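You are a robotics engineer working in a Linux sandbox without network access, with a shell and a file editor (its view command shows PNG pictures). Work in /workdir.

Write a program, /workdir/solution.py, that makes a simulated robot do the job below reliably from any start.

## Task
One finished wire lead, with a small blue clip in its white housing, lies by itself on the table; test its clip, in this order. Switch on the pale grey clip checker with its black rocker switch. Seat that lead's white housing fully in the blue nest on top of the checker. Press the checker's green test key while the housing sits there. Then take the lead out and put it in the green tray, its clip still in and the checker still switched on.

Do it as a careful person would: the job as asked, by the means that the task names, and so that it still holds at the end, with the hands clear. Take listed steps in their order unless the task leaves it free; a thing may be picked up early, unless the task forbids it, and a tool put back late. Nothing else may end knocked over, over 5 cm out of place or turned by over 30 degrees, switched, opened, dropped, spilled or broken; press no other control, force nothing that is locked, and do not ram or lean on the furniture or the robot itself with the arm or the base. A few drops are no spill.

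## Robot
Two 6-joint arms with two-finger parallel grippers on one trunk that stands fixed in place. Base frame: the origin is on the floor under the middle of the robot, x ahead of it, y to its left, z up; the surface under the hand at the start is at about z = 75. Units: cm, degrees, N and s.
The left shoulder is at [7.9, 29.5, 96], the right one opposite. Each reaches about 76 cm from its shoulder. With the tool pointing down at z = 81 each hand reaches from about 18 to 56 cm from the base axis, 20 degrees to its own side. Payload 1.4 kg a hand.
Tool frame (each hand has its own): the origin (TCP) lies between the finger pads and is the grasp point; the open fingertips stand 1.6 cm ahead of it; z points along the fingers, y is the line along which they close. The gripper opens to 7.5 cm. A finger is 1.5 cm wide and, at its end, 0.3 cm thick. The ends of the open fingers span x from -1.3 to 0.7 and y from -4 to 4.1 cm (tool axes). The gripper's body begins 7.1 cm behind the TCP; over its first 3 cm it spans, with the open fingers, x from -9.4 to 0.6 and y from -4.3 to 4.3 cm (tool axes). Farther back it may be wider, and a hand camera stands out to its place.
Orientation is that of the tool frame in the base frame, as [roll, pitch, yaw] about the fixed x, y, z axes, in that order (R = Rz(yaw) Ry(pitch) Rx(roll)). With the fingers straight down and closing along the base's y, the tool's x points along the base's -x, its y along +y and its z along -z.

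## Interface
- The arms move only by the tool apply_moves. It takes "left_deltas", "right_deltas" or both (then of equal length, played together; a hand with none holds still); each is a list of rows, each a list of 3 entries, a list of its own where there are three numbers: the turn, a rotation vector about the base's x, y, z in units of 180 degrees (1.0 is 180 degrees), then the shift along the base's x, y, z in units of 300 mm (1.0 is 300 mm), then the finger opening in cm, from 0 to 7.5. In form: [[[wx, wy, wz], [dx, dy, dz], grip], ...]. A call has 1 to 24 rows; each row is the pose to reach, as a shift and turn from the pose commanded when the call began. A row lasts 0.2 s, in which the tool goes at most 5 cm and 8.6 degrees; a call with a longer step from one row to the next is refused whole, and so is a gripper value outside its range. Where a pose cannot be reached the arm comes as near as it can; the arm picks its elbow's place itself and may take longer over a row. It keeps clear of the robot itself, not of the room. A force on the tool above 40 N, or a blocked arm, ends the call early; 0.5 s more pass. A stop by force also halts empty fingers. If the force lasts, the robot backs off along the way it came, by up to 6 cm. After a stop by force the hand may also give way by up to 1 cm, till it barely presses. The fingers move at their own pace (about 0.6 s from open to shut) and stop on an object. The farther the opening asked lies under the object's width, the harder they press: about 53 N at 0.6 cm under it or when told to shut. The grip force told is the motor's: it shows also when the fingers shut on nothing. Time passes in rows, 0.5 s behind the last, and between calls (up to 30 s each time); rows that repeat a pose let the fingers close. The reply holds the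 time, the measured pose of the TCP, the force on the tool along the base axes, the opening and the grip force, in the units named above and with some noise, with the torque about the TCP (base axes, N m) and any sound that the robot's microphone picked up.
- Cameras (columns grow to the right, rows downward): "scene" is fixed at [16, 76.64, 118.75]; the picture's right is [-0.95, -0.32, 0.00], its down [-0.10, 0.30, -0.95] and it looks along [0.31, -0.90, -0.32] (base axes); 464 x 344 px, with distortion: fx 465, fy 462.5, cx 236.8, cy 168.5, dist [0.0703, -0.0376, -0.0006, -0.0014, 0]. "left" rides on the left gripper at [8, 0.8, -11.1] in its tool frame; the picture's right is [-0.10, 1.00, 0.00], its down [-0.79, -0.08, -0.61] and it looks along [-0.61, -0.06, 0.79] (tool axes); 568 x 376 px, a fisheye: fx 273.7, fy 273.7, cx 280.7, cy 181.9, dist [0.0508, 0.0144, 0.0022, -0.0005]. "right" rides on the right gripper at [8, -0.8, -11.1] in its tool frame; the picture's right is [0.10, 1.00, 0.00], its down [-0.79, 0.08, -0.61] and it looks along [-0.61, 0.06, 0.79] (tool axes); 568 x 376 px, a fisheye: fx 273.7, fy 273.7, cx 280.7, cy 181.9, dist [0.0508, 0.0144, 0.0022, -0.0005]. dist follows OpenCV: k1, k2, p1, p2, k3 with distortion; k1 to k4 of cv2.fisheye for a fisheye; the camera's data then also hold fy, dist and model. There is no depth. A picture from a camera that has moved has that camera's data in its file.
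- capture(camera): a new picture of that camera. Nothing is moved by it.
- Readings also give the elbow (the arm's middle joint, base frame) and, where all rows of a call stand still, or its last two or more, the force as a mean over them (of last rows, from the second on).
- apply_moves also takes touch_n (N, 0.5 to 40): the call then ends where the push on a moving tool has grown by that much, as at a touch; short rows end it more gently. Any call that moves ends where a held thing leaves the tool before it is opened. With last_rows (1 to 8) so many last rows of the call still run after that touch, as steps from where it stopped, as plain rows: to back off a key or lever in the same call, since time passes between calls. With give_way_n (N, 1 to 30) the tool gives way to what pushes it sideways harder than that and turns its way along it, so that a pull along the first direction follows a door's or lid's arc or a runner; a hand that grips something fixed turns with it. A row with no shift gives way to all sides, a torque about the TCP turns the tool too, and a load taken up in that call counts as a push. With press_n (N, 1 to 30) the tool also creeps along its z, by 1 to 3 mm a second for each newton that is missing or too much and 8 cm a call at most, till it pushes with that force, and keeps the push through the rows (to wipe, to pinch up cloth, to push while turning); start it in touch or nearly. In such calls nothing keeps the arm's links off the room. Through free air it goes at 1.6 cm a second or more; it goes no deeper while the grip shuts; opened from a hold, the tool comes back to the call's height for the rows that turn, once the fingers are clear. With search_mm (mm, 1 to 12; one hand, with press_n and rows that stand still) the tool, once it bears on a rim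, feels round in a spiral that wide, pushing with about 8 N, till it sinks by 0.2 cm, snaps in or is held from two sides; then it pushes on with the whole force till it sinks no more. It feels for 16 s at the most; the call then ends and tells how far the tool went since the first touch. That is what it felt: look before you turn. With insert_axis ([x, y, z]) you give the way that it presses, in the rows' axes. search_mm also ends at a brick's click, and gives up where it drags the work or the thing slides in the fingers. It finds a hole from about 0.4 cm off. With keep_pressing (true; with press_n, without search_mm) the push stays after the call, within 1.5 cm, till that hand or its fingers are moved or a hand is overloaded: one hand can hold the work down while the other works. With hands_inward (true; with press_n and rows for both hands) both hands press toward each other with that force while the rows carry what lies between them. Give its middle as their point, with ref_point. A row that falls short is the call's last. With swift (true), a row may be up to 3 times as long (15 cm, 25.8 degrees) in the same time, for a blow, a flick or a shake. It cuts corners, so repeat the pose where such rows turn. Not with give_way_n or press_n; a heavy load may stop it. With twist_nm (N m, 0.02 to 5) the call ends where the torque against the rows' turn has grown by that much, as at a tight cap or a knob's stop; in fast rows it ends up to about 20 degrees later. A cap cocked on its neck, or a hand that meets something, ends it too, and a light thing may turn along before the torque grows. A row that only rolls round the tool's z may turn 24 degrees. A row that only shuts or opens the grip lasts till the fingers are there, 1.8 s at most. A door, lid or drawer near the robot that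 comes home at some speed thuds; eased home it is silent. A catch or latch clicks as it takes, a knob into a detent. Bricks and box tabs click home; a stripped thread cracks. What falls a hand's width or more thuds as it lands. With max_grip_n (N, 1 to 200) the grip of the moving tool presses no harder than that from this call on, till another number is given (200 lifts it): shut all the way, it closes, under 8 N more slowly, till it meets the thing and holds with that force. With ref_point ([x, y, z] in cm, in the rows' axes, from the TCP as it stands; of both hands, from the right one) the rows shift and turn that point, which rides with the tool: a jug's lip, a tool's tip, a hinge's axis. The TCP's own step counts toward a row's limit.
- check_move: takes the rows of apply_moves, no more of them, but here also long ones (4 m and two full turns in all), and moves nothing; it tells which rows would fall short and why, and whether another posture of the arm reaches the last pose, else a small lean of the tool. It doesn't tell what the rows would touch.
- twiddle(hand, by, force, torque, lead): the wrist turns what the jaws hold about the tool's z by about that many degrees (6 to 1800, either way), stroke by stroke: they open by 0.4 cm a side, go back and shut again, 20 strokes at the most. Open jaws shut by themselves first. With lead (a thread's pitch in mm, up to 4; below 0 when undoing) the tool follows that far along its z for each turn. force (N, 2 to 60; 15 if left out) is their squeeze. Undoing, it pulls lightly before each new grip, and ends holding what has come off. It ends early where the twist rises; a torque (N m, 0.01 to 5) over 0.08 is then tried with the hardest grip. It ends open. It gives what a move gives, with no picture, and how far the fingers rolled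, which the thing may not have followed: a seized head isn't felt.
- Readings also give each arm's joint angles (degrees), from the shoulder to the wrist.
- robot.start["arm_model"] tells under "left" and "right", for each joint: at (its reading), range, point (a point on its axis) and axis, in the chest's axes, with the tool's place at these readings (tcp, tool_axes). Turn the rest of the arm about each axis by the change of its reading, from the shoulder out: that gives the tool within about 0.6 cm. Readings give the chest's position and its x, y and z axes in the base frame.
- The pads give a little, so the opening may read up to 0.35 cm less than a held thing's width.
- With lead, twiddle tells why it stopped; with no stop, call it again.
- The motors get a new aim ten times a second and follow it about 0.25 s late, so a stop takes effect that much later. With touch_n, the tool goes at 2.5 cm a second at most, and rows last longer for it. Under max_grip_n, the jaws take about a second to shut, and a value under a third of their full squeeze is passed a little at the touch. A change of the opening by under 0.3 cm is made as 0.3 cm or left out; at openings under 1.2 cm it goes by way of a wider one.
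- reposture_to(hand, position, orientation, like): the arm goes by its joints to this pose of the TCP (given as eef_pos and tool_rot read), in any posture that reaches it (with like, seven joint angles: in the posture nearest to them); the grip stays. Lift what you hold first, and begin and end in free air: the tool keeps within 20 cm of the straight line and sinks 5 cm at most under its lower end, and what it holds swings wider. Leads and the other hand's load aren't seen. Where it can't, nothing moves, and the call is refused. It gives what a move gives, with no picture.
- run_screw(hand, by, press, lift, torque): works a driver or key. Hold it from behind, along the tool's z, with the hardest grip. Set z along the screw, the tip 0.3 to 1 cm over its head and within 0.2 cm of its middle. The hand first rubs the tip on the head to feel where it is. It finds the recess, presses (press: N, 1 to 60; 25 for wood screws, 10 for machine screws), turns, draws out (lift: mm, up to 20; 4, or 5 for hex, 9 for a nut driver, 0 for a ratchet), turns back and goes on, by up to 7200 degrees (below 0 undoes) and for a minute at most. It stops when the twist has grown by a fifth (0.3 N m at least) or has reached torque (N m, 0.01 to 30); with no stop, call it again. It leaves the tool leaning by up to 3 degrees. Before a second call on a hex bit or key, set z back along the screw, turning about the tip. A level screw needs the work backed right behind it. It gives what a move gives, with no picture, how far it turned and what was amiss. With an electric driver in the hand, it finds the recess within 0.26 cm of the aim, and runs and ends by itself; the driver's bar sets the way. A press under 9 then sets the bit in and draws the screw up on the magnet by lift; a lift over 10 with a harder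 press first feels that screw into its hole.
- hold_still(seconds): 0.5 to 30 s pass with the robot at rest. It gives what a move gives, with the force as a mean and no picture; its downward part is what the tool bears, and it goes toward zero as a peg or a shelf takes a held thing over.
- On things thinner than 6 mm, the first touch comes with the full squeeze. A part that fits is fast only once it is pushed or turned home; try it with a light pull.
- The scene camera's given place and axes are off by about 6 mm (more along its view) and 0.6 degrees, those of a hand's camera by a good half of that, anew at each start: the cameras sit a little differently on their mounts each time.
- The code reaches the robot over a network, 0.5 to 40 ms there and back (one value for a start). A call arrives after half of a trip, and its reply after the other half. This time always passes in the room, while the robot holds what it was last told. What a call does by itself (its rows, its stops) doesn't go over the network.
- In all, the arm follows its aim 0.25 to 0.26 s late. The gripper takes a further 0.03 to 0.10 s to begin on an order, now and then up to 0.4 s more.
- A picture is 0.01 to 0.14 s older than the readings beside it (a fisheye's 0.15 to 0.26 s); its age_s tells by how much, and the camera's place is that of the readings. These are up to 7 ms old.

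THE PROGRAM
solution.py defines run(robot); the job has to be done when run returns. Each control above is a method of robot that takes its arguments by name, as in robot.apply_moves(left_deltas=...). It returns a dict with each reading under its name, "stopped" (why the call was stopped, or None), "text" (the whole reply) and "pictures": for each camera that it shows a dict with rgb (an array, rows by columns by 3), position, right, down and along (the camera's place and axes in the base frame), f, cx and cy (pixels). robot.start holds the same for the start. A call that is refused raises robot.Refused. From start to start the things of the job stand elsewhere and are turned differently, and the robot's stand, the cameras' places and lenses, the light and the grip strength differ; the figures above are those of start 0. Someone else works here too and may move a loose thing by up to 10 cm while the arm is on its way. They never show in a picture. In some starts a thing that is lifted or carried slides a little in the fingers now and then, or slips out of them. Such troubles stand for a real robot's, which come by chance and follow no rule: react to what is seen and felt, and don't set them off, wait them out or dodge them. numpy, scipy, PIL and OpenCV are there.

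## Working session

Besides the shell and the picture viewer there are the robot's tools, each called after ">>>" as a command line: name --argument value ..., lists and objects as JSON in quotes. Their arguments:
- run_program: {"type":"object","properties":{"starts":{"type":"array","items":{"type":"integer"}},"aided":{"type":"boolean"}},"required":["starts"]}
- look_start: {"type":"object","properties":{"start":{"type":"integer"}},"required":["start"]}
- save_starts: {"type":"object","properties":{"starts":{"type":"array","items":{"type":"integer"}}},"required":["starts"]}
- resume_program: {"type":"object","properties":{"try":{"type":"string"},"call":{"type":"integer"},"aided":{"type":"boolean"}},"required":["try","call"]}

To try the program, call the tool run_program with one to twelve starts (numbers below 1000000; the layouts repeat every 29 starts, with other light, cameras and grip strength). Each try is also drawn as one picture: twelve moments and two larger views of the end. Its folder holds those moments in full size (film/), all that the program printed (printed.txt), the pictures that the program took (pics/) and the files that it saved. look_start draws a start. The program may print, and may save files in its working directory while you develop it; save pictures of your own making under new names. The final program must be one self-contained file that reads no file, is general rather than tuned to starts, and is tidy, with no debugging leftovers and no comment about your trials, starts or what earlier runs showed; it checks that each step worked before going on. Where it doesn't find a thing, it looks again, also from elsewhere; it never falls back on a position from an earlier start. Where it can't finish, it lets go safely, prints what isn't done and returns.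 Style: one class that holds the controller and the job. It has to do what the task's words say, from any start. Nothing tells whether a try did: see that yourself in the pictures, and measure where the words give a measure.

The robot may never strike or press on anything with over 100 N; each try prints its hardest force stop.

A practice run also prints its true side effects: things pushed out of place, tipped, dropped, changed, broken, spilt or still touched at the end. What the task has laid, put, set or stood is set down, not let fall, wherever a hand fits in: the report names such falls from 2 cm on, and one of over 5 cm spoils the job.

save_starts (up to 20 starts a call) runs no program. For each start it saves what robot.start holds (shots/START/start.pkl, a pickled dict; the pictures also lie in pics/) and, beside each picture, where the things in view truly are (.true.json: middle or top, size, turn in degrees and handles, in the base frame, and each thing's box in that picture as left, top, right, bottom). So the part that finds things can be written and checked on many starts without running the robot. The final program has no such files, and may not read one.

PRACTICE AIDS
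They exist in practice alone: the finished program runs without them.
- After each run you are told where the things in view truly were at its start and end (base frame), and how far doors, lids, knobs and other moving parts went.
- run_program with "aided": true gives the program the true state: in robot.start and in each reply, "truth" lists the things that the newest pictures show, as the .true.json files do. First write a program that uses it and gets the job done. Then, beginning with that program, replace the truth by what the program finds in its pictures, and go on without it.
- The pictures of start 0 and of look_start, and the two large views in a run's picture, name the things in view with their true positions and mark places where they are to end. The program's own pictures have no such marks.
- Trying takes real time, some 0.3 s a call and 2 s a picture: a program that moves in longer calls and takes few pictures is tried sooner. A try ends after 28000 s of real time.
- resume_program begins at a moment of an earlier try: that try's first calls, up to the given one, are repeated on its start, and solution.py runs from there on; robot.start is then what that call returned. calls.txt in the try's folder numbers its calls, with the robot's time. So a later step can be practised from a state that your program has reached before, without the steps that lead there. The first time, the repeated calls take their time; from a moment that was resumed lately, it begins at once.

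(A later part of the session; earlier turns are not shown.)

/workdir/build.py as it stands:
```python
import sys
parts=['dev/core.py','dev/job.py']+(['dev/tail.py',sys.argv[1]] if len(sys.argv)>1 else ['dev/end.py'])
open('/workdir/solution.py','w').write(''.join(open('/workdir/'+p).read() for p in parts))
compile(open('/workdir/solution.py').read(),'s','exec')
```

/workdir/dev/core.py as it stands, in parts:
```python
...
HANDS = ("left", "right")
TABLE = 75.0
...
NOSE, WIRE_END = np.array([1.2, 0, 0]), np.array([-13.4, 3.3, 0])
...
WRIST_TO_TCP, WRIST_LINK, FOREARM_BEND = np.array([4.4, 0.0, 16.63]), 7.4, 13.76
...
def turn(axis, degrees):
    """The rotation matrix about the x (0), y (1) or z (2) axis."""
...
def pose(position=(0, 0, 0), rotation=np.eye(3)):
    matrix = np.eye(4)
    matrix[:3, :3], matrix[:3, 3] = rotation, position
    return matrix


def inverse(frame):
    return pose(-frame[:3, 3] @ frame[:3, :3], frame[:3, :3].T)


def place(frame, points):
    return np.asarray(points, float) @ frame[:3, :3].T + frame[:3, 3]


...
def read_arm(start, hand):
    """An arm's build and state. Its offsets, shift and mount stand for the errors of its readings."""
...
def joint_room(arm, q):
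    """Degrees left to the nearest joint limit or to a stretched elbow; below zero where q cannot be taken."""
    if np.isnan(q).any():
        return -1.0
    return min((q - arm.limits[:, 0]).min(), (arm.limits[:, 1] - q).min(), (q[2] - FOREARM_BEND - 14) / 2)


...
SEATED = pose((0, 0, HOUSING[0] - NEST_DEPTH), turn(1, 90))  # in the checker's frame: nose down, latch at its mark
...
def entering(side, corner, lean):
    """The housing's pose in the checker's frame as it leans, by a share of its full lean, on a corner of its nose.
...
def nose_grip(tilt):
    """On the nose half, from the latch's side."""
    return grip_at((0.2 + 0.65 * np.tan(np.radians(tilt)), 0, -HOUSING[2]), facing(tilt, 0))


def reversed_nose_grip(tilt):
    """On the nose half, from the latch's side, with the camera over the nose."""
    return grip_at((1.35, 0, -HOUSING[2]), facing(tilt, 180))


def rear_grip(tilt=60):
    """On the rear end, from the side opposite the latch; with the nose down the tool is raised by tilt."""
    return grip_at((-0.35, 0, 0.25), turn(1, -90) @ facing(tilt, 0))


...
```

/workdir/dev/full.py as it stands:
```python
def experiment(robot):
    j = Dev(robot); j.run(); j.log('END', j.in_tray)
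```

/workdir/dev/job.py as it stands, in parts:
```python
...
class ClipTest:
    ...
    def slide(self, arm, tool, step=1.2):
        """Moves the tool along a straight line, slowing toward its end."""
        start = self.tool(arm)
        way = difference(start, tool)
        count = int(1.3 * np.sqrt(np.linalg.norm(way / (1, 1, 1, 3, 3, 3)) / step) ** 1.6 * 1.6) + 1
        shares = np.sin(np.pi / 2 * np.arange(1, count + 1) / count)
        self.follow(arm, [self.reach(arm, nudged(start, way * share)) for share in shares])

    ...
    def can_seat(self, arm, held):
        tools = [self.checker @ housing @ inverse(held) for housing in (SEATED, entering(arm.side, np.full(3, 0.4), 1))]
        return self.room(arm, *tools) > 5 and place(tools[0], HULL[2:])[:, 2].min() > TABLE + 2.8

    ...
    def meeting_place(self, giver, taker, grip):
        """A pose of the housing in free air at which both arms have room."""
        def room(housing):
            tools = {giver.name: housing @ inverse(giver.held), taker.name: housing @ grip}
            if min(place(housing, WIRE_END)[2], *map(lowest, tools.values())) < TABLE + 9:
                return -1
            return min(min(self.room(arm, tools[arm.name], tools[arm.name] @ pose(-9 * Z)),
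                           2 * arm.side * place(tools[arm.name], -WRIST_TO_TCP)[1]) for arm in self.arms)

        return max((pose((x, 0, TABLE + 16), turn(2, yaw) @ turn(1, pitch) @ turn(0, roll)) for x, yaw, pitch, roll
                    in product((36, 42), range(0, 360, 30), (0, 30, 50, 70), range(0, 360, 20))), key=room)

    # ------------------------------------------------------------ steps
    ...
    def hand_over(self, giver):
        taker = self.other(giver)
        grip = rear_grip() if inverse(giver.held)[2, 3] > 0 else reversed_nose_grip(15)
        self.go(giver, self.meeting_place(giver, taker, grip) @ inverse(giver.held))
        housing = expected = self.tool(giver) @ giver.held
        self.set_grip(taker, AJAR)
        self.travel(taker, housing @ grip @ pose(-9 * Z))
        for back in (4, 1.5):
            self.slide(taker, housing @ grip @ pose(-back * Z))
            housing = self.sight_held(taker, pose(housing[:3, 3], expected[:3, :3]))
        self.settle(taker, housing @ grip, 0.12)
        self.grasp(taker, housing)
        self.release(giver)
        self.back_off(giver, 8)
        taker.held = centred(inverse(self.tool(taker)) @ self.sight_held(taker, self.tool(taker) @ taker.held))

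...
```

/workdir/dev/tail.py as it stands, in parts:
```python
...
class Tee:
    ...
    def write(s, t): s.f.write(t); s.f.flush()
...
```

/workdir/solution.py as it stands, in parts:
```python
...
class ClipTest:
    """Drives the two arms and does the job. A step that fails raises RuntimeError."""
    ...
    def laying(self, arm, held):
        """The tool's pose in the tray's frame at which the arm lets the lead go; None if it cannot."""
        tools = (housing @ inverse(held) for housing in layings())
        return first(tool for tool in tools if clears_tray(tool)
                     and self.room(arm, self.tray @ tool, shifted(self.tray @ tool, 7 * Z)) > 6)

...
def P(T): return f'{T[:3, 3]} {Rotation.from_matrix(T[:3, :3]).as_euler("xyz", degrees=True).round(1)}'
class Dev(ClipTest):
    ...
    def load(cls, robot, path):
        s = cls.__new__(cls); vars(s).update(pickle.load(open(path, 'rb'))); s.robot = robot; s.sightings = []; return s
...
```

```bash
cd /workdir && sed -i 's/(q\[2\] - FOREARM_BEND - 14) \/ 2)/(q[2] - FOREARM_BEND - 8) \/ 2)/' dev/core.py && python3 build.py dev/full.py && cat > /tmp/t2.py <<'E'
import sys,pickle,time; sys.path.insert(0,'/workdir'); import os; os.chdir('/tmp')
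from solution import *
lay=pickle.load(open('/workdir/dev/layouts.pkl','rb'))
st=pickle.load(open('/workdir/shots/3/start.pkl','rb'))
c,t,yaw=lay[3]
j=ClipTest.__new__(ClipTest); j.arms=[read_arm(st,h) for h in HANDS]; j.tested=False
j.checker=pose(c+(23.5,7.7,5.3)); j.tray=pose(t,turn(2,yaw)); j.lead=pose(c)
L,R=j.arms
def meet(giver,held,taker,grip):
    def room(housing):
        tools = {giver.name: housing @ inverse(held), taker.name: housing @ grip}
        if min(place(housing, WIRE_END)[2], *map(lowest, tools.values())) < TABLE + 9: return -1
        return min(min(j.room(arm, tools[arm.name], tools[arm.name] @ pose(-9 * Z)), 2 * arm.side * place(tools[arm.name], -WRIST_TO_TCP)[1]) for arm in j.arms)
    best=max((pose((x, 0, TABLE + z), turn(2, yaw) @ turn(1, pitch) @ turn(0, roll)) for x,z, yaw, pitch, roll in product((36, 42),(16,26), range(0, 360, 30), (-70,-45,-20,0,20, 45, 70), range(0, 360, 30))), key=room)
    return P(best),round(room(best))
for name,g in [(f'nose{t}',nose_grip(t)) for t in (0,10,25,40)]+[(f'rev{t}',reversed_nose_grip(t)) for t in (0,15,30,45)]+[('rear',rear_grip())]:
    T=j.laying(L,inverse(g)); print(name, T is not None and (P(T@inverse(g)), round(j.room(L,j.tray@T))), meet(R,inverse(rear_grip()),L,g))
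E
python3 /tmp/t2.py
```

```text
nose0 False ('[ 42.   0. 101.] [-60.  45.  30.]', 16)
nose10 False ('[ 42.   0. 101.] [-60.  45.  30.]', 16)
nose25 False ('[ 42.   0. 101.] [-90.  20.   0.]', 19)
nose40 False ('[ 42.   0. 101.] [-90.  20.   0.]', 19)
rev0 ('[-5.32  1.66 -0.13] [-27.4  16.1 176.5]', 12) ('[ 36.   0. 101.] [-60.  45.  30.]', 20)
rev15 ('[-4.86  0.26 -0.28] [ -12.5   13.  -167.4]', 12) ('[ 36.   0. 101.] [-60.  45.  30.]', 8)
rev30 ('[-3.92  1.32 -0.46] [-14.6   3.3 177.3]', 12) ('[ 36.   0. 101.] [-90.   0.  30.]', 3)
rev45 False ('[ 36.   0. 101.] [ 90.   0. 150.]', 3)
rear ('[ 5.58  0.19 -0.03] [-137.4   18.8   -9.5]', 15) ('[36.  0. 91.] [ 0. 70.  0.]', 0)
```

```bash
cd /workdir && python3 - <<'E'
import re
s=open('dev/job.py').read()
s=s.replace('''        tools = [self.checker @ housing @ inverse(held) for housing in (SEATED, entering(arm.side, np.full(3, 0.4), 1))]
        return self.room(arm, *tools) > 5 and''','''        tools = [self.checker @ housing @ inverse(held) for housing in (SEATED, entering(arm.side, 0.4 * X, 1))]
        return self.room(arm, *tools) > 3 and''')
s=s.replace('''        return max((pose((x, 0, TABLE + 16), turn(2, yaw) @ turn(1, pitch) @ turn(0, roll)) for x, yaw, pitch, roll
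                    in product((36, 42), range(0, 360, 30), (0, 30, 50, 70), range(0, 360, 20))), key=room)
''','''        places = (pose((x, 0, TABLE + height), turn(2, yaw) @ turn(1, pitch) @ turn(0, roll)) for height, yaw, pitch, x, roll
                  in product((16, 26), range(0, 360, 30), (70, 50, 30, 0), (42, 36), range(0, 360, 20)))
        best = max(places, key=lambda housing: min(room(housing), 14))
        if room(best) < 3:
            raise RuntimeError("the hands cannot meet")
        return best
''')
s=s.replace("else reversed_nose_grip(15)\n","else reversed_nose_grip(8)\n")
s=s.replace('''        count = int(1.3 * np.sqrt(np.linalg.norm(way / (1, 1, 1, 3, 3, 3)) / step) ** 1.6 * 1.6) + 1
''','''        count = int(2.1 * (np.linalg.norm(way / (1, 1, 1, 3, 3, 3)) / step) ** 0.8) + 1
''')
open('dev/job.py','w').write(s)
t=open('dev/t_plan.py').read().replace('reversed_nose_grip(15)','reversed_nose_grip(8)'); open('dev/t_plan.py','w').write(t)
E
python3 build.py dev/full.py && python3 dev/t_plan.py | cut -c1-200
```

```text
0 left True right ] [180.  10. 180.] [42.  0. 91.] [ 20.  70. -60.] 16 35 ('[-5.51 -1.61  0.2 ] [-124.    35.8 -172.8]', array([6.63, 1.78, 5.83])) 0.4 0.1
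1 left True right ] [180.  10. 180.] [42.  0. 91.] [ 20.  70. -60.] 16 35 ('[5.74 0.26 0.02] [171.2  34.  -15.4]', array([-5.56,  0.  ,  7.93])) 0.5 0.1
2 left True right ] [180.  10. 180.] [42.  0. 91.] [ 20.  70. -60.] 16 35 ('[-5.56 -0.26 -0.28] [-167.5   13.   167.4]', array([ 8.04, -0.  ,  2.05])) 0.4 0.0
3 right True left ] [180.  40. 180.] [42.  0. 91.] [-80.  70.   0.] 16 46 False 0.5 0.4
   back [ 36.   0. 101.] [-60.  50.  30.] 31.117091036700458 27.17392376173656 [-4.65  1.48 -0.13] [-27.4  16.1 176.5]
4 left True right ] [180.  10. 180.] [42.  0. 91.] [ 20.  70. -60.] 16 35 ('[-5.56 -0.26 -0.28] [-167.5   13.   167.4]', array([ 8.04, -0.  ,  2.05])) 0.4 0.0
5 left True right ] [180.  10. 180.] [42.  0. 91.] [ 20.  70. -60.] 16 35 ('[-5.44  1.19 -0.28] [-167.5   13.   152.4]', array([ 7.77, -2.08,  2.05])) 0.4 0.0
6 left True right ] [180.  10. 180.] [42.  0. 91.] [ 20.  70. -60.] 16 35 ('[ 5.56  0.26 -0.28] [-167.5   13.   -12.6]', array([-8.04,  0.  ,  2.05])) 0.5 0.0
7 left True right ] [180.  10. 180.] [42.  0. 91.] [ 20.  70. -60.] 16 35 ('[ 5.56  0.26 -0.28] [-167.5   13.   -12.6]', array([-8.04,  0.  ,  2.05])) 0.5 0.0
8 left True right ] [180.  10. 180.] [42.  0. 91.] [ 20.  70. -60.] 16 35 ('[ 5.32  1.66 -0.13] [-152.6   16.1    3.5]', array([-7.77, -2.08,  2.13])) 0.5 0.0
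9 left True right ] [180.  10. 180.] [42.  0. 91.] [ 20.  70. -60.] 16 35 ('[5.38 1.63 0.04] [-138.3   23.8    5.2]', array([-7.49, -2.01,  3.43])) 0.4 0.1
10 left True right ] [180.  10. 180.] [42.  0. 91.] [ 20.  70. -60.] 16 35 ('[-5.56 -0.26 -0.28] [-167.5   13.   167.4]', array([ 8.04, -0.  ,  2.05])) 0.7 0.0
11 left True right ] [180.  10. 180.] [42.  0. 91.] [ 20.  70. -60.] 16 35 ('[ 5.56  0.26 -0.28] [-167.5   13.   -12.6]', array([-8.04,  0.  ,  2.05])) 0.4 0.0
12 left True right ] [180.  10. 180.] [42.  0. 91.] [ 20.  70. -60.] 16 35 ('[-5.32 -1.66 -0.13] [-152.6   16.1 -176.5]', array([7.77, 2.08, 2.13])) 0.4 0.0
13 left True right ] [180.  10. 180.] [42.  0. 91.] [ 20.  70. -60.] 16 35 ('[ 5.34  1.62 -0.03] [-137.4   18.8    5.5]', array([-7.77, -2.08,  2.18])) 0.4 0.0
14 left True right ] [180.  10. 180.] [42.  0. 91.] [ 20.  70. -60.] 16 35 ('[-5.56 -0.26 -0.28] [-167.5   13.   167.4]', array([ 8.04, -0.  ,  2.05])) 0.6 0.0
15 left True right ] [180.  10. 180.] [42.  0. 91.] [ 20.  70. -60.] 16 35 ('[-5.56  1.22 -0.06] [172.7  29.2 150.4]', array([ 6.05, -1.62,  6.84])) 0.6 0.2
16 left True right ] [180.  10. 180.] [42.  0. 91.] [ 20.  70. -60.] 16 35 ('[ 5.56  0.26 -0.28] [-167.5   13.   -12.6]', array([-8.04,  0.  ,  2.05])) 0.7 0.0
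17 left True right ] [180.  10. 180.] [42.  0. 91.] [ 20.  70. -60.] 16 35 ('[ 5.56  0.26 -0.28] [-167.5   13.   -12.6]', array([-8.04,  0.  ,  2.05])) 0.4 0.0
18 left True right ] [180.  10. 180.] [42.  0. 91.] [ 20.  70. -60.] 16 35 ('[ 5.56 -1.22 -0.06] [172.7  29.2 -29.6]', array([-6.05,  1.62,  6.84])) 0.4 0.1
19 left True right ] [180.  10. 180.] [42.  0. 91.] [ 20.  70. -60.] 16 35 ('[ 5.56  0.26 -0.28] [-167.5   13.   -12.6]', array([-8.04,  0.  ,  2.05])) 0.4 0.0
20 left True right ] [180.  10. 180.] [42.  0. 91.] [ 20.  70. -60.] 16 35 ('[ 5.56  0.26 -0.28] [-167.5   13.   -12.6]', array([-8.04,  0.  ,  2.05])) 0.6 0.0
21 left True right ] [180.  10. 180.] [42.  0. 91.] [ 20.  70. -60.] 16 35 ('[5.64 1.65 0.28] [-125.9   45.7    5.9]', array([-5.37, -1.44,  8.01])) 0.6 0.3
22 left True right ] [180.  10. 180.] [42.  0. 91.] [ 20.  70. -60.] 16 35 ('[-5.53  1.22 -0.01] [158.5  26.  151.3]', array([ 6.05, -1.62,  6.95])) 0.6 0.2
23 left True right ] [180.  10. 180.] [42.  0. 91.] [ 20.  70. -60.] 16 35 ('[ 5.56  0.26 -0.28] [-167.5   13.   -12.6]', array([-8.04,  0.  ,  2.05])) 0.4 0.0
24 left True right ] [180.  10. 180.] [42.  0. 91.] [ 20.  70. -60.] 16 35 ('[5.38 1.63 0.04] [-138.3   23.8    5.2]', array([-7.49, -2.01,  3.43])) 0.4 0.1
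25 left True right ] [180.  10. 180.] [42.  0. 91.] [ 20.  70. -60.] 16 35 ('[-5.56 -0.26 -0.28] [-167.5   13.   167.4]', array([ 8.04, -0.  ,  2.05])) 0.4 0.0
26 left True right ] [180.  10. 180.] [42.  0. 91.] [ 20.  70. -60.] 16 35 ('[-5.44  1.19 -0.28] [-167.5   13.   152.4]', array([ 7.77, -2.08,  2.05])) 0.4 0.0
27 left True right ] [180.  10. 180.] [42.  0. 91.] [ 20.  70. -60.] 16 35 ('[-5.57 -0.23 -0.13] [-152.6   16.1  168.5]', array([ 8.04, -0.  ,  2.13])) 0.4 0.0
28 left True right ] [180.  10. 180.] [42.  0. 91.] [ 20.  70. -60.] 16 35 ('[-5.42 -1.65  0.11] [-139.2   28.7 -175.2]', array([7.11, 1.91, 4.65])) 0.4 0.1
```

>>> run_program --starts '[4,5,0]' --aided true

```text
start 4: the program ran to its end; ended at 1100 s after 606 calls; force stops 0; side effects: lead done is still touched; picture: runs/017_start4/film.png
truly, at the start (base frame, cm): checker power switch middle [58.8, 0.3, 79.1], turned to -12.0 degrees (shut -12.0, open 12.0); finished wire lead middle [39.2, -8.0, 75.4], turned -90.0 degrees; checker nest top [62.7, -0.3, 79.4], turned -90.0 degrees; checker test key middle [58.8, -3.5, 79.4], slid to -0.0 (shut 0.0, open 0.3); pass tray middle [40.7, 18.4, 76.3], turned -15.0 degrees; rework tray middle [50.3, -7.7, 76.3], turned -90.0 degrees; flexible wire lead middle [57.5, 31.0, 78.3], turned 122.0 degrees; flexible wire lead middle [60.1, 31.0, 77.5], turned 135.0 degrees; banded lead hank middle [61.1, 34.2, 76.9], turned -90.0 degrees; parts scale tare button middle [48.9, -31.4, 76.9], slid to -0.0 (shut 0.0, open 0.2); clip checker middle [61.5, -3.5, 77.8], turned -90.0 degrees; flexible wire lead middle [54.1, 43.6, 75.4], turned 80.0 degrees; parts scale middle [57.5, -25.9, 75.9], turned -90.0 degrees
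truly, at the end (base frame, cm): checker power switch middle [58.8, 0.3, 79.1], turned to 12.0 degrees (shut -12.0, open 12.0); finished wire lead middle [26.1, 32.2, 96.2], turned -90.0 degrees; checker nest top [62.7, -0.3, 79.4], turned -90.0 degrees; checker test key middle [58.8, -3.5, 79.4], slid to -0.0 (shut 0.0, open 0.3); pass tray middle [40.7, 18.4, 76.3], turned -15.0 degrees; parts scale tare button middle [48.9, -31.4, 76.9], slid to -0.0 (shut 0.0, open 0.2); flexible wire lead middle [57.5, 31.0, 78.3], turned 122.0 degrees; banded lead hank middle [61.1, 34.2, 76.9], turned -90.0 degrees; parts scale middle [57.5, -25.9, 75.9], turned -90.0 degrees; flexible wire lead middle [60.1, 31.0, 77.5], turned 135.0 degrees; rework tray middle [50.3, -7.7, 76.3], turned -90.0 degrees
truly, parts that move: checker power switch turns from -12 (shut) to 12 (open) degrees: -12 at the start, -12 to 12 on the way, 12 at the end; checker test key slides from 0 (shut) to 3 (open) mm: -0 at the start, -0 to -0 on the way, -0 at the end; parts scale tare button slides from 0 (shut) to 2 (open) mm: -0 at the start, -0 to -0 on the way, -0 at the end

start 5: the program ran to its end; ended at 586 s after 391 calls; force stops 0; side effects: lead done is still touched; picture: runs/017_start5/film.png
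truly, at the start (base frame, cm): checker power switch middle [63.8, 0.3, 79.1], turned to -12.0 degrees (shut -12.0, open 12.0); finished wire lead middle [44.2, -8.0, 75.4], turned -90.0 degrees; checker nest top [67.7, -0.3, 79.4], turned -90.0 degrees; checker test key middle [63.8, -3.5, 79.4], slid to -0.0 (shut 0.0, open 0.3); pass tray middle [56.6, 15.0, 76.3], turned 127.0 degrees; rework tray middle [55.3, -7.7, 76.3], turned -90.0 degrees; parts scale tare button middle [53.9, -31.4, 76.9], slid to -0.0 (shut 0.0, open 0.2); parts scale middle [62.5, -25.9, 75.9], turned -90.0 degrees; clip checker middle [66.5, -3.5, 77.8], turned -90.0 degrees; flexible wire lead middle [62.5, 30.9, 78.3], turned 122.0 degrees; banded lead hank middle [66.1, 34.2, 76.9], turned -90.0 degrees; flexible wire lead middle [65.1, 31.0, 77.5], turned 135.0 degrees
truly, at the end (base frame, cm): checker power switch middle [63.5, 0.1, 79.1], turned to 12.0 degrees (shut -12.0, open 12.0); finished wire lead middle [26.5, -31.4, 96.9], turned -89.0 degrees; checker nest top [67.4, -0.4, 79.4], turned -89.0 degrees; checker test key middle [63.6, -3.7, 79.4], slid to -0.0 (shut 0.0, open 0.3); pass tray middle [56.6, 15.0, 76.3], turned 127.0 degrees; retainer clip middle [27.4, -31.4, 97.3], turned -89.0 degrees; parts scale tare button middle [53.9, -31.4, 76.9], slid to -0.0 (shut 0.0, open 0.2); flexible wire lead middle [62.5, 30.9, 78.3], turned 122.0 degrees; banded lead hank middle [66.1, 34.2, 76.9], turned -90.0 degrees; parts scale middle [62.5, -25.9, 75.9], turned -90.0 degrees; rework tray middle [55.3, -7.7, 76.3], turned -90.0 degrees; flexible wire lead middle [65.1, 31.0, 77.5], turned 135.0 degrees
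truly, parts that move: checker power switch turns from -12 (shut) to 12 (open) degrees: -12 at the start, -12 to 12 on the way, 12 at the end; checker test key slides from 0 (shut) to 3 (open) mm: -0 at the start, -0 to -0 on the way, -0 at the end; parts scale tare button slides from 0 (shut) to 2 (open) mm: -0 at the start, -0 to -0 on the way, -0 at the end

start 0: the program ran to its end; ended at 796 s after 413 calls; force stops 0; side effects: none; picture: runs/017_start0/film.png
truly, at the start (base frame, cm): checker power switch middle [58.8, 5.3, 79.1], turned to -12.0 degrees (shut -12.0, open 12.0); finished wire lead middle [39.2, -3.0, 75.4], turned -90.0 degrees; checker nest top [62.7, 4.7, 79.4], turned -90.0 degrees; checker test key middle [58.8, 1.5, 79.4], slid to -0.0 (shut 0.0, open 0.3); pass tray middle [63.0, 17.2, 76.4], turned 17.0 degrees; rework tray middle [50.3, -2.7, 76.3], turned -90.0 degrees; flexible wire lead middle [57.5, 36.0, 78.3], turned 122.0 degrees; parts scale tare button middle [48.9, -26.4, 76.9], slid to -0.0 (shut 0.0, open 0.2); flexible wire lead middle [60.1, 36.0, 77.5], turned 135.0 degrees; banded lead hank middle [61.1, 39.2, 76.9], turned -90.0 degrees; parts scale middle [57.5, -20.9, 75.9], turned -90.0 degrees; clip checker middle [61.5, 1.5, 77.8], turned -90.0 degrees; flexible wire lead middle [54.1, 48.7, 75.4], turned 80.0 degrees
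truly, at the end (base frame, cm): checker power switch middle [58.8, 5.3, 79.1], turned to 12.0 degrees (shut -12.0, open 12.0); finished wire lead middle [59.0, 13.4, 76.1], turned -68.0 degrees; checker nest top [62.7, 4.7, 79.4], turned -90.0 degrees; checker test key middle [58.8, 1.5, 79.4], slid to -0.0 (shut 0.0, open 0.3); pass tray middle [63.0, 17.1, 76.4], turned 17.0 degrees; parts scale tare button middle [48.9, -26.4, 76.9], slid to -0.0 (shut 0.0, open 0.2); flexible wire lead middle [57.5, 36.0, 78.3], turned 122.0 degrees; banded lead hank middle [61.1, 39.2, 76.9], turned -90.0 degrees; flexible wire lead middle [60.1, 36.0, 77.5], turned 135.0 degrees; parts scale middle [57.5, -20.9, 75.9], turned -90.0 degrees; rework tray middle [50.3, -2.7, 76.3], turned -90.0 degrees
truly, parts that move: checker power switch turns from -12 (shut) to 12 (open) degrees: -12 at the start, -12 to 12 on the way, 12 at the end; checker test key slides from 0 (shut) to 3 (open) mm: -0 at the start, -0 to -0 on the way, -0 at the end; parts scale tare button slides from 0 (shut) to 2 (open) mm: -0 at the start, -0 to -0 on the way, -0 at the end
```

```bash
cd /workdir && cat runs/017_start0/log.txt | cut -c1-190
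```

```text
[7 13s f9]   found checker 
[19 42s f14]   calibrated left [ 0.   -0.58  1.39  1.7   0.71 -1.41] [ 0.   -0.    0.18] [  7.91   0.63 -11.06] 1.0 3.7
[23 50s f15]   found green tray [62.11 16.99 76.3 ] [ 0.   0.  16.2]
[37 84s f20]   calibrated right [-0.17  0.07  0.39  1.75  0.39 -0.44] [-0.03  0.34  0.09] [  8.1   -0.22 -11.3 ] 0.93 4.3
[37 84s f20] SURVEY set() ([39.2, -3.0, 75.4], -90.0, 90, None)
[39 90s f21]   checker [61.99  4.78 80.93] [-0.2  0.1 -0.3]
[42 93s f22]   checker [61.93  4.83 80.96] [-0.4  0.1 -0.2]
[49 99s f22]   settled [-0.05  0.   -0.12]
[50 102s f22]   pushed [-3.97 -0.31  0.05] [0.7, -1.6, -2.6]
[52 105s f23]   checker [61.81  5.17 81.09] [-0.1 -0.   0. ]
[52 105s f23] SWITCH_ON {'power'} ([39.2, -3.0, 75.4], -90.0, 90, None)
[54 108s f24]   found lead [38.09 -3.04 75.4 ] [ 0.   0.  14.2]
[54 108s f24]   picking right [0.62 0.   1.28] [180.  10. 180.]
[62 117s f26]   settled [ 0.07  0.12 -0.06]
[63 119s f26]   pushed [38.77 -2.47 75.1 ] [-0.6, -0.7, 5.8]
[65 120s f27]   grasped right 0.96 [ 0.47  0.   -0.4 ] ([39.2, -2.9, 75.4], -90.0, 90, None)
[66 123s f27] PICK_UP {'power'} ([38.9, -3.1, 82.9], -90.0, 89, None)
[66 123s f27]   meeting_place [42.  0. 91.] [ 20.  70. -60.]
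[71 137s f28]   held [-0.35 -0.03  0.49  0.79  0.06 -0.27] ([42.6, -0.2, 90.5], -169.0, 20, None)
[73 139s f29]   held [ 0.03 -0.03  0.15  0.57  0.08 -0.07] ([42.6, -0.2, 90.5], -169.0, 20, None)
[79 144s f29]   settled [ 0.01 -0.    0.04]
[80 145s f29]   grasped left 0.97 [-0.39  0.    0.27] ([42.5, -0.2, 90.5], -169.0, 20, None)
[83 149s f30]   held [-0.04 -0.01  0.07  0.16  0.04 -0.25] ([42.5, -0.2, 90.5], -169.0, 20, None)
[83 149s f30] HAND_OVER {'power'} ([42.5, -0.2, 90.5], -169.0, 20, None)
[86 158s f31]   checker [61.91  5.1  80.94] [-0.4  0.1  0.1]
[88 160s f32]   checker [62.04  5.4  81.02] [-0.3  0.   0.3]
[95 166s f32]   settled [-0.06 -0.07  0.07]
[96 169s f32]   pushed [ 0.43 -0.27 -0.18] [-5.3, 2.5, 3.3]
[97 172s f32]   pushed [ 0.33  0.14 -1.29] [1.3, -3.5, 2.2]
[98 174s f32]   pushed [ 0.37  0.06 -1.28] [-4.2, 1.9, 0.9]
[100 178s f32] SEAT {'power'} ([62.7, 4.7, 80.6], -90.0, 0, None)
[102 180s f33]   checker [61.79  4.97 80.97] [-0.3  0.5  0.4]
[105 183s f34]   checker [62.1   5.35 80.97] [-0.5  0.2  0.3]
[106 184s f34]   settled [ 0.13 -0.04  0.02]
[107 188s f34]   pushed [-4.05 -3.06  0.39] [6.1, -4.3, -3.1]
[109 190s f35]   checker [62.    5.02 81.01] [-0.2  0.1  0.1]
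[109 190s f35] TEST {'power', 'pass'} ([62.7, 4.7, 80.6], -90.0, 0, None)
[112 193s f36]   checker [62.01  5.44 81.1 ] [-0.3  0.1  0.6]
[114 195s f37]   checker [61.96  5.43 81.03] [-0.3  0.2  0.5]
[116 197s f37]   settled [ 0.07 -0.11  0.05]
[117 198s f37]   grasped left 0.98 [-0.51  0.    0.33] ([62.7, 4.7, 80.6], -90.0, 1, None)
[119 202s f37] TAKE_OUT {'power', 'pass'} ([60.7, 5.0, 86.9], -90.0, 1, None)
[121 205s f38]   found green tray [62.43 17.7  76.3 ] [ 0.   0.  16.8]
[121 205s f38]   laying [-4.38 -0.82  1.62] [-135.5   16.5  161.8]
[126 212s f40]   settled [-0.21  0.03 -0.17]
[127 213s f40]   pushed [56.77 13.96 76.02] [2.8, 0.1, 3.5]
[129 218s f40] PUT_IN_TRAY {'power', 'pass'} ([59.0, 13.4, 76.1], -68.0, 83, None)
Trying again: the lead is not to be seen
[146 248s f46] WITHDRAW {'power', 'pass'} ([59.0, 13.4, 76.1], -68.0, 83, None)
Trying again: the lead is not to be seen
[163 279s f51] WITHDRAW {'power', 'pass'} ([59.0, 13.4, 76.1], -68.0, 83, None)
[179 308s f60]   found lead [ 25.12 -33.28  75.4 ] [  0.    0.  -31.7]
[179 308s f60]   picking right [0.62 0.   1.28] [180.  10. 180.]
Trying again: the lead is no longer where it was
[183 318s f61] WITHDRAW {'power', 'pass'} ([59.0, 13.4, 76.1], -68.0, 83, None)
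[188 328s f64]   found lead [ 25.06 -33.12  75.4 ] [  0.    0.  -46.2]
[188 328s f64]   picking right [0.62 0.   1.28] [180.  10. 180.]
Trying again: the lead is no longer where it was
[192 338s f65] WITHDRAW {'power', 'pass'} ([59.0, 13.4, 76.1], -68.0, 83, None)
[205 365s f69]   found lead [ 69.5  -22.98  75.4 ] [  0.    0.  -68.2]
Trying again: the lead lies out of reach
[206 367s f69] WITHDRAW {'power', 'pass'} ([59.0, 13.4, 76.1], -68.0, 83, None)
[214 384s f73]   found lead [ 69.82 -23.43  75.4 ] [  0.    0.  -66.3]
Trying again: the lead lies out of reach
[215 386s f73] WITHDRAW {'power', 'pass'} ([59.0, 13.4, 76.1], -68.0, 83, None)
[225 406s f81]   found lead [ 24.94 -33.31  75.4 ] [  0.    0.  -46.5]
[225 406s f81]   picking right [0.62 0.   1.28] [180.  10. 180.]
Trying again: the lead is no longer where it was
[229 416s f82] WITHDRAW {'power', 'pass'} ([59.0, 13.4, 76.1], -68.0, 83, None)
[234 426s f84]   found lead [ 25.12 -33.43  75.4 ] [  0.    0.  -38.4]
[234 426s f84]   picking right [0.62 0.   1.28] [180.  10. 180.]
Trying again: the right arm cannot reach
[238 436s f85] WITHDRAW {'power', 'pass'} ([59.0, 13.4, 76.1], -68.0, 83, None)
[243 445s f87]   found lead [ 24.95 -33.31  75.4 ] [  0.    0.  -45.2]
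[243 445s f87]   picking right [0.62 0.   1.28] [180.  10. 180.]
Trying again: the lead is no longer where it was
[247 456s f88] WITHDRAW {'power', 'pass'} ([59.0, 13.4, 76.1], -68.0, 83, None)
[252 465s f90]   found lead [ 24.11 -33.25  75.4 ] [   0.     0.  -154.5]
[252 465s f90]   picking right [1.19 0.   1.3 ] [180.  15.  -0.]
Trying again: the lead is no longer where it was
[256 475s f91] WITHDRAW {'power', 'pass'} ([59.0, 13.4, 76.1], -68.0, 83, None)
[269 502s f94]   found lead [ 69.37 -22.96  75.4 ] [  0.    0.  -67.9]
Trying again: the lead lies out of reach
[270 504s f94] WITHDRAW {'power', 'pass'} ([59.0, 13.4, 76.1], -68.0, 83, None)
Trying again: the lead is not to be seen
[287 535s f100] WITHDRAW {'power', 'pass'} ([59.0, 13.4, 76.1], -68.0, 83, None)
[297 553s f106]   found lead [ 25.13 -33.61  75.4 ] [  0.    0.  -43.7]
[297 553s f106]   picking right [0.62 0.   1.28] [180.  10. 180.]
Trying again: the lead is no longer where it was
[301 563s f107] WITHDRAW {'power', 'pass'} ([59.0, 13.4, 76.1], -68.0, 83, None)
Trying again: the lead is not to be seen
[319 598s f113] WITHDRAW {'power', 'pass'} ([59.0, 13.4, 76.1], -68.0, 83, None)
[325 609s f115]   found lead [ 24.75 -33.09  75.4 ] [  0.    0.  -59.9]
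[325 609s f115]   picking right [0.62 0.   1.28] [180.  10. 180.]
Trying again: the lead is no longer where it was
[329 620s f116] WITHDRAW {'power', 'pass'} ([59.0, 13.4, 76.1], -68.0, 83, None)
[334 630s f119]   found lead [ 25.27 -33.2   75.4 ] [  0.    0.  -13.8]
[334 630s f119]   picking right [0.62 0.   1.28] [180.  10. 180.]
Trying again: the right arm cannot reach
[338 640s f120] WITHDRAW {'power', 'pass'} ([59.0, 13.4, 76.1], -68.0, 83, None)
Trying again: the lead is not to be seen
[356 675s f126] WITHDRAW {'power', 'pass'} ([59.0, 13.4, 76.1], -68.0, 83, None)
[362 686s f128]   found lead [ 25.21 -33.27  75.4 ] [  0.    0.  -42.3]
[362 686s f128]   picking right [0.62 0.   1.28] [180.  10. 180.]
Trying again: the lead is no longer where it was
[366 697s f129] WITHDRAW {'power', 'pass'} ([59.0, 13.4, 76.1], -68.0, 83, None)
[371 707s f131]   found lead [ 25.06 -33.31  75.4 ] [  0.    0.  -46.1]
[371 707s f131]   picking right [0.62 0.   1.28] [180.  10. 180.]
Trying again: the lead is no longer where it was
[375 717s f132] WITHDRAW {'power', 'pass'} ([59.0, 13.4, 76.1], -68.0, 83, None)
Trying again: the lead is not to be seen
[393 752s f138] WITHDRAW {'power', 'pass'} ([59.0, 13.4, 76.1], -68.0, 83, None)
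[399 764s f141]   found lead [ 25.16 -33.48  75.4 ] [  0.    0.  -39.6]
[399 764s f141]   picking right [0.62 0.   1.28] [180.  10. 180.]
Trying again: the lead is no longer where it was
[403 774s f142] WITHDRAW {'power', 'pass'} ([59.0, 13.4, 76.1], -68.0, 83, None)
[408 784s f144]   found lead [ 25.1  -33.33  75.4 ] [ 0.   0.  -4.9]
[408 784s f144]   picking right [0.62 0.   1.28] [180.  10. 180.]
Trying again: the lead is no longer where it was
[412 794s f145] WITHDRAW {'power', 'pass'} ([59.0, 13.4, 76.1], -68.0, 83, None)
[413 796s f145] END False
real time 1820
```

```bash
cd /workdir && cat runs/017_start4/log.txt | cut -c1-170 | head -90; echo ......; cat runs/017_start5/log.txt | cut -c1-170 | head -70
```

```text
[5 9s f6]   found checker 
[19 47s f11]   calibrated left [-0.   -0.13  0.01 -0.63  1.15  2.3 ] [-0.   -0.   -0.04] [  8.1    0.61 -10.82] 1.0 3.0
Trying again: the green tray is not to be seen
[33 73s f11] WITHDRAW set() ([39.2, -8.0, 75.4], -90.0, 90, None)
[36 79s f12]   found checker 
[48 106s f17]   calibrated left [-0.    0.14 -0.59 -0.2   0.89  2.46] [ 0.   -0.    0.05] [  8.1    0.61 -10.82] 1.0 2.6
Trying again: the green tray is not to be seen
[62 131s f17] WITHDRAW set() ([39.2, -8.0, 75.4], -90.0, 90, None)
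[65 137s f18]   found checker 
[78 166s f23]   calibrated left [-0.    0.55 -0.54 -0.59  1.23  2.56] [-0.   -0.    0.16] [  8.1    0.61 -10.82] 1.0 2.4
Trying again: the green tray is not to be seen
[92 190s f23] WITHDRAW set() ([39.2, -8.0, 75.4], -90.0, 90, None)
[95 196s f24]   found checker 
[109 232s f29]   calibrated left [-0.    0.06 -0.22 -0.75  1.26  2.73] [ 0.    0.   -0.03] [  8.1    0.61 -10.82] 1.0 2.3
Trying again: the green tray is not to be seen
[123 257s f29] WITHDRAW set() ([39.2, -8.0, 75.4], -90.0, 90, None)
[126 262s f30]   found checker 
[139 291s f35]   calibrated left [-0.    0.33 -0.49 -0.4   1.08  2.43] [0.  0.  0.1] [  8.1    0.61 -10.82] 1.0 2.3
Trying again: the green tray is not to be seen
[153 315s f35] WITHDRAW set() ([39.2, -8.0, 75.4], -90.0, 90, None)
[156 320s f36]   found checker 
[169 352s f41]   calibrated left [ 0.    0.07 -0.13 -0.5   1.02  2.29] [-0.    0.    0.13] [  8.1    0.61 -10.82] 1.0 2.4
Trying again: the green tray is not to be seen
[183 377s f41] WITHDRAW set() ([39.2, -8.0, 75.4], -90.0, 90, None)
[186 382s f42]   found checker 
[199 411s f47]   calibrated left [-0.    0.3  -0.35 -0.54  1.17  2.59] [-0.    0.    0.12] [  8.1    0.61 -10.82] 1.0 2.9
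Trying again: the green tray is not to be seen
[213 436s f47] WITHDRAW set() ([39.2, -8.0, 75.4], -90.0, 90, None)
[216 441s f48]   found checker 
[229 473s f53]   calibrated left [ 0.    0.07 -0.08 -0.5   1.02  2.28] [-0.    0.    0.18] [  8.1    0.61 -10.82] 1.0 2.4
Trying again: the green tray is not to be seen
[243 498s f53] WITHDRAW set() ([39.2, -8.0, 75.4], -90.0, 90, None)
[246 503s f54]   found checker 
[258 530s f59]   calibrated left [-0.    0.36 -0.76 -0.18  0.85  2.27] [-0.    0.    0.08] [  8.1    0.61 -10.82] 1.0 2.3
[260 533s f60]   found green tray [41.61 17.15 76.3 ] [0.  0.  0.7]
[276 574s f65]   calibrated right [-0.5  -0.21 -0.03  0.22  0.14 -2.66] [ 0.06  0.06 -0.13] [  7.79  -0.59 -10.78] 0.9 3.2
[276 574s f65] SURVEY set() ([39.2, -8.0, 75.4], -90.0, 90, None)
[278 578s f66]   checker [63.16 -1.05 80.83] [ 0.   0.3 -0.5]
[281 582s f67]   checker [63.17 -1.02 80.89] [ 0.   0.1 -0.6]
[284 585s f67]   settled [0.04 0.06 0.11]
[285 588s f67]   pushed [-3.95 -0.41  0.25] [6.5, 3.6, -3.5]
[287 590s f68]   checker [63.02 -0.78 80.9 ] [ 0.1  0.1 -0.3]
[287 590s f68] SWITCH_ON {'power'} ([39.2, -8.0, 75.4], -90.0, 90, None)
[289 593s f69]   found lead [39.19 -8.54 75.4 ] [0.  0.  7.4]
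[289 593s f69]   picking right [0.62 0.   1.28] [180.  10. 180.]
[295 600s f71]   settled [-0.09 -0.03 -0.07]
[296 602s f71]   pushed [39.56 -8.47 75.04] [-0.5, 0.3, 6.6]
[301 605s f72]   settled [-0.03  0.03  0.03]
[302 607s f72]   pushed [39.68 -8.49 75.04] [0.1, 1.0, 5.9]
[304 608s f73]   grasped right 0.96 [ 0.16  0.   -0.4 ] ([39.2, -8.0, 75.4], -90.0, 90, None)
[305 610s f73] PICK_UP {'power'} ([39.1, -8.1, 83.2], -90.0, 89, None)
[305 610s f73]   meeting_place [ 42.   0. 101.] [80. 30.  0.]
[311 626s f74]   held [-0.27 -0.04  0.61 -0.06  0.04 -0.41] ([41.4, 0.5, 100.8], -159.0, 60, None)
[313 627s f75]   held [ 0.02 -0.04  0.01 -0.01  0.14 -0.14] ([41.4, 0.5, 100.8], -159.0, 60, None)
[317 631s f75]   settled [-0.05 -0.03  0.09]
[318 632s f75]   grasped left 0.96 [-0.44  0.    0.29] ([41.4, 0.5, 100.8], -159.0, 60, None)
[321 636s f76]   held [-0.03 -0.03 -0.04  0.29  0.18 -0.31] ([41.4, 0.5, 100.8], -159.0, 60, None)
[321 636s f76] HAND_OVER {'power'} ([41.4, 0.5, 100.8], -159.0, 60, None)
[324 646s f77]   checker [63.16 -0.72 80.82] [-0.1 -0.3  0.1]
[326 648s f78]   checker [63.12 -0.74 80.75] [-0.2 -0.1  0.2]
[327 649s f78]   settled [-0.05 -0.   -0.01]
[328 651s f78]   pushed [ 0.36 -0.32 -0.06] [-7.3, 3.8, 2.3]
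[329 654s f78]   pushed [ 0.26  0.17 -1.24] [1.5, -2.6, 2.3]
[330 657s f78]   pushed [ 0.31  0.01 -1.2 ] [6.0, -3.7, -0.2]
[332 660s f78] SEAT {'power'} ([62.7, -0.3, 80.6], -90.0, 0, None)
[334 662s f79]   checker [62.95 -1.02 80.85] [ 0.2 -0.1 -0.1]
[337 665s f80]   checker [63.06 -0.72 80.8 ] [-0.1 -0.3  0. ]
[338 666s f80]   settled [-0.01 -0.08  0.1 ]
[339 670s f80]   pushed [-4.09 -2.99  0.29] [1.7, -1.7, -3.4]
[341 672s f81]   checker [62.97 -0.98 80.84] [ 0.2 -0.3 -0.1]
[341 672s f81] TEST {'pass', 'power'} ([62.7, -0.3, 80.6], -90.0, 0, None)
[344 676s f82]   checker [63.01 -0.87 80.85] [-0.2 -0.2  0.1]
[346 678s f83]   checker [63.05 -0.77 80.81] [-0.1 -0.2  0.1]
[348 680s f83]   settled [ 0.03 -0.03  0.11]
[349 681s f83]   grasped left 0.96 [-0.57  0.    0.28] ([62.7, -0.3, 80.6], -90.0, 0, None)
[351 685s f83] TAKE_OUT {'pass', 'power'} ([60.7, 0.1, 86.9], -90.0, 1, None)
Trying again: the green tray is not to be seen
[367 710s f83] WITHDRAW {'pass', 'power'} ([26.3, 32.1, 96.1], -90.0, 60, None)
Trying again: the green tray is not to be seen
[384 738s f83] WITHDRAW {'pass', 'power'} ([26.1, 32.2, 96.3], -90.0, 60, None)
Trying again: the green tray is not to be seen
[401 765s f83] WITHDRAW {'pass', 'power'} ([26.3, 32.2, 96.2], -90.0, 60, None)
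Trying again: the green tray is not to be seen
[418 793s f83] WITHDRAW {'pass', 'power'} ([26.2, 32.2, 96.3], -90.0, 60, None)
Trying again: the green tray is not to be seen
[435 820s f83] WITHDRAW {'pass', 'power'} ([26.3, 32.2, 96.2], -90.0, 60, None)
Trying again: the green tray is not to be seen
[452 848s f83] WITHDRAW {'pass', 'power'} ([26.2, 32.2, 96.2], -90.0, 60, None)
Trying again: the green tray is not to be seen
[469 876s f83] WITHDRAW {'pass', 'power'} ([26.1, 32.2, 96.2], -90.0, 60, None)
......
[7 13s f9]   found checker 
[19 43s f14]   calibrated left [ 0.    0.18 -0.77 -2.31 -0.36 -3.79] [ 0. -0. -0.] [  8.35   0.96 -10.97] 1.0 5.1
[21 48s f15]   found green tray [57.89 14.38 76.3 ] [  0.   0. 126.]
[35 81s f20]   calibrated right [-0.42  0.08 -0.36 -0.98  2.23 -3.07] [0.03 0.47 0.04] [  8.1   -0.74 -11.02] 0.86 5.1
[35 81s f20] SURVEY set() ([44.2, -8.0, 75.4], -90.0, 90, None)
[37 84s f21]   checker [69.3  -1.47 80.83] [ 0.5 -0.3 -1.3]
[40 88s f22]   checker [69.07 -1.54 80.91] [-0.2  0.2 -1. ]
[42 90s f22]   settled [-0.07 -0.02 -0.03]
[43 93s f22]   pushed [-3.92 -0.29  0.09] [9.1, 4.8, -2.2]
[45 96s f23]   checker [68.88 -1.24 81.01] [-0.2  0.2 -1.2]
[45 96s f23] SWITCH_ON {'power'} ([44.2, -8.0, 75.4], -90.0, 90, None)
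[48 102s f24]   found lead [44.92 -9.29 75.4 ] [ 0.   0.  -0.4]
[48 102s f24]   picking left [0.29 0.   1.28] [180.  30. 180.]
[54 110s f26]   settled [-0.07 -0.01  0.02]
[55 112s f26]   pushed [46.4  -8.74 75.42] [-2.8, 2.1, 5.8]
[60 115s f27]   settled [-0.05  0.12 -0.05]
[61 117s f27]   pushed [46.47 -8.66 75.44] [-1.5, 0.3, 5.7]
[69 123s f28]   settled [-0.03  0.11 -0.07]
[70 124s f28]   pushed [46.17 -8.67 75.43] [-2.7, 2.6, 4.7]
[72 126s f29]   grasped left 0.95 [ 0.72  0.   -0.4 ] ([44.2, -7.9, 75.4], -90.0, 90, None)
[73 129s f29] PICK_UP {'power'} ([43.9, -8.0, 82.8], -90.0, 89, None)
[73 129s f29]   meeting_place [42.  0. 91.] [-80.  50.   0.]
[79 144s f30]   held [-0.34  0.05  0.6   0.89 -0.29 -0.7 ] ([40.4, 0.6, 91.0], -12.0, 39, None)
[81 145s f31]   held [-0.06  0.12 -0.02  0.8  -0.16 -1.78] ([40.4, 0.6, 91.0], -12.0, 39, None)
[85 149s f31]   settled [-0.02 -0.07 -0.06]
[86 150s f31]   grasped right 0.99 [-0.31  0.    0.17] ([40.3, 0.7, 91.0], -12.0, 39, None)
[89 154s f32]   held [-0.61  0.05  0.44 -0.86  0.07  0.91] ([40.3, 0.7, 91.0], -13.0, 39, None)
[89 154s f32] HAND_OVER {'power'} ([40.3, 0.7, 91.0], -13.0, 39, None)
[92 163s f33]   checker [69.11 -1.59 80.95] [-0.   0.2 -1.2]
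[94 165s f34]   checker [69.11 -1.51 80.98] [ 0.1  0.1 -1.2]
[95 166s f34]   settled [-0.11  0.06  0.  ]
[96 169s f34]   pushed [0.65 0.44 0.47] [-9.6, -4.2, 2.2]
[97 172s f34]   pushed [ 0.78 -0.17 -0.65] [-1.8, -0.5, -0.2]
[98 174s f34]   pushed [ 0.62 -0.01  1.53] [1.0, 0.2, 0.1]
Trying again: the housing did not enter the nest
[99 176s f34] WITHDRAW {'power'} ([63.2, -0.7, 84.9], -90.0, 1, None)
[101 177s f35]   checker [69.11 -1.55 80.96] [ 0.   0.1 -1.2]
[103 179s f36]   checker [69.13 -1.52 80.98] [ 0.1  0.  -1.2]
[104 181s f36]   settled [ 0.01  0.   -0.08]
[105 183s f36]   pushed [0.64 0.44 0.47] [-7.7, -2.8, 3.3]
[106 186s f36]   pushed [ 0.75 -0.17 -0.65] [8.4, 5.8, 0.6]
[107 188s f36]   pushed [0.73 0.02 1.8 ] [1.5, 0.7, -0.3]
Trying again: the housing did not enter the nest
[108 190s f36] WITHDRAW {'power'} ([63.3, -0.7, 85.1], -90.0, 1, None)
[110 192s f37]   checker [69.07 -1.54 80.96] [ 0.   0.2 -1.3]
[112 193s f38]   checker [69.1  -1.53 80.97] [ 0.   0.  -1.1]
[114 195s f38]   settled [ 0.04 -0.1   0.02]
[115 198s f38]   pushed [0.62 0.38 0.49] [-8.1, -3.9, 3.7]
[116 201s f38]   pushed [ 0.73 -0.17 -0.53] [8.6, 5.1, -0.6]
[117 203s f38]   pushed [ 0.61 -0.07  1.45] [-2.0, -1.4, 0.1]
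Trying again: the housing did not enter the nest
[118 205s f38] WITHDRAW {'power'} ([63.3, -0.8, 84.8], -90.0, 1, None)
[120 206s f39]   checker [69.06 -1.56 80.96] [-0.   0.2 -1. ]
[122 208s f40]   checker [69.12 -1.6  80.87] [ 0.1  0.1 -0.9]
[123 209s f40]   settled [-0.11  0.02  0.06]
[124 212s f40]   pushed [0.7  0.43 0.56] [-7.9, -2.8, 2.4]
[125 215s f40]   pushed [ 0.71 -0.1  -0.52] [10.8, 6.4, -0.1]
[126 217s f40]   pushed [0.56 0.04 1.55] [-8.5, -5.1, -0.1]
Trying again: the housing did not enter the nest
[127 219s f40] WITHDRAW {'power'} ([63.3, -0.8, 84.7], -90.0, 2, None)
[129 220s f41]   checker [69.04 -1.55 80.97] [ 0.1  0.3 -0.8]
[131 222s f42]   checker [69.12 -1.52 80.9 ] [ 0.1  0.  -0.7]
[132 224s f42]   settled [-0.08 -0.02  0.06]
[133 226s f42]   pushed [0.6  0.41 0.56] [-8.7, -4.0, 3.1]
[134 229s f42]   pushed [ 0.68 -0.15 -0.57] [9.1, 6.1, -0.1]
[135 231s f42]   pushed [ 0.59 -0.08  1.36] [-3.5, -2.5, -0.3]
Trying again: the housing did not enter the nest
[136 233s f42] WITHDRAW {'power'} ([63.2, -0.9, 84.6], -90.0, 2, None)
[138 234s f43]   checker [69.06 -1.57 80.94] [ 0.2  0.1 -0.8]
[140 236s f44]   checker [69.15 -1.51 81.08] [ 0.2 -0.2 -0.8]
```

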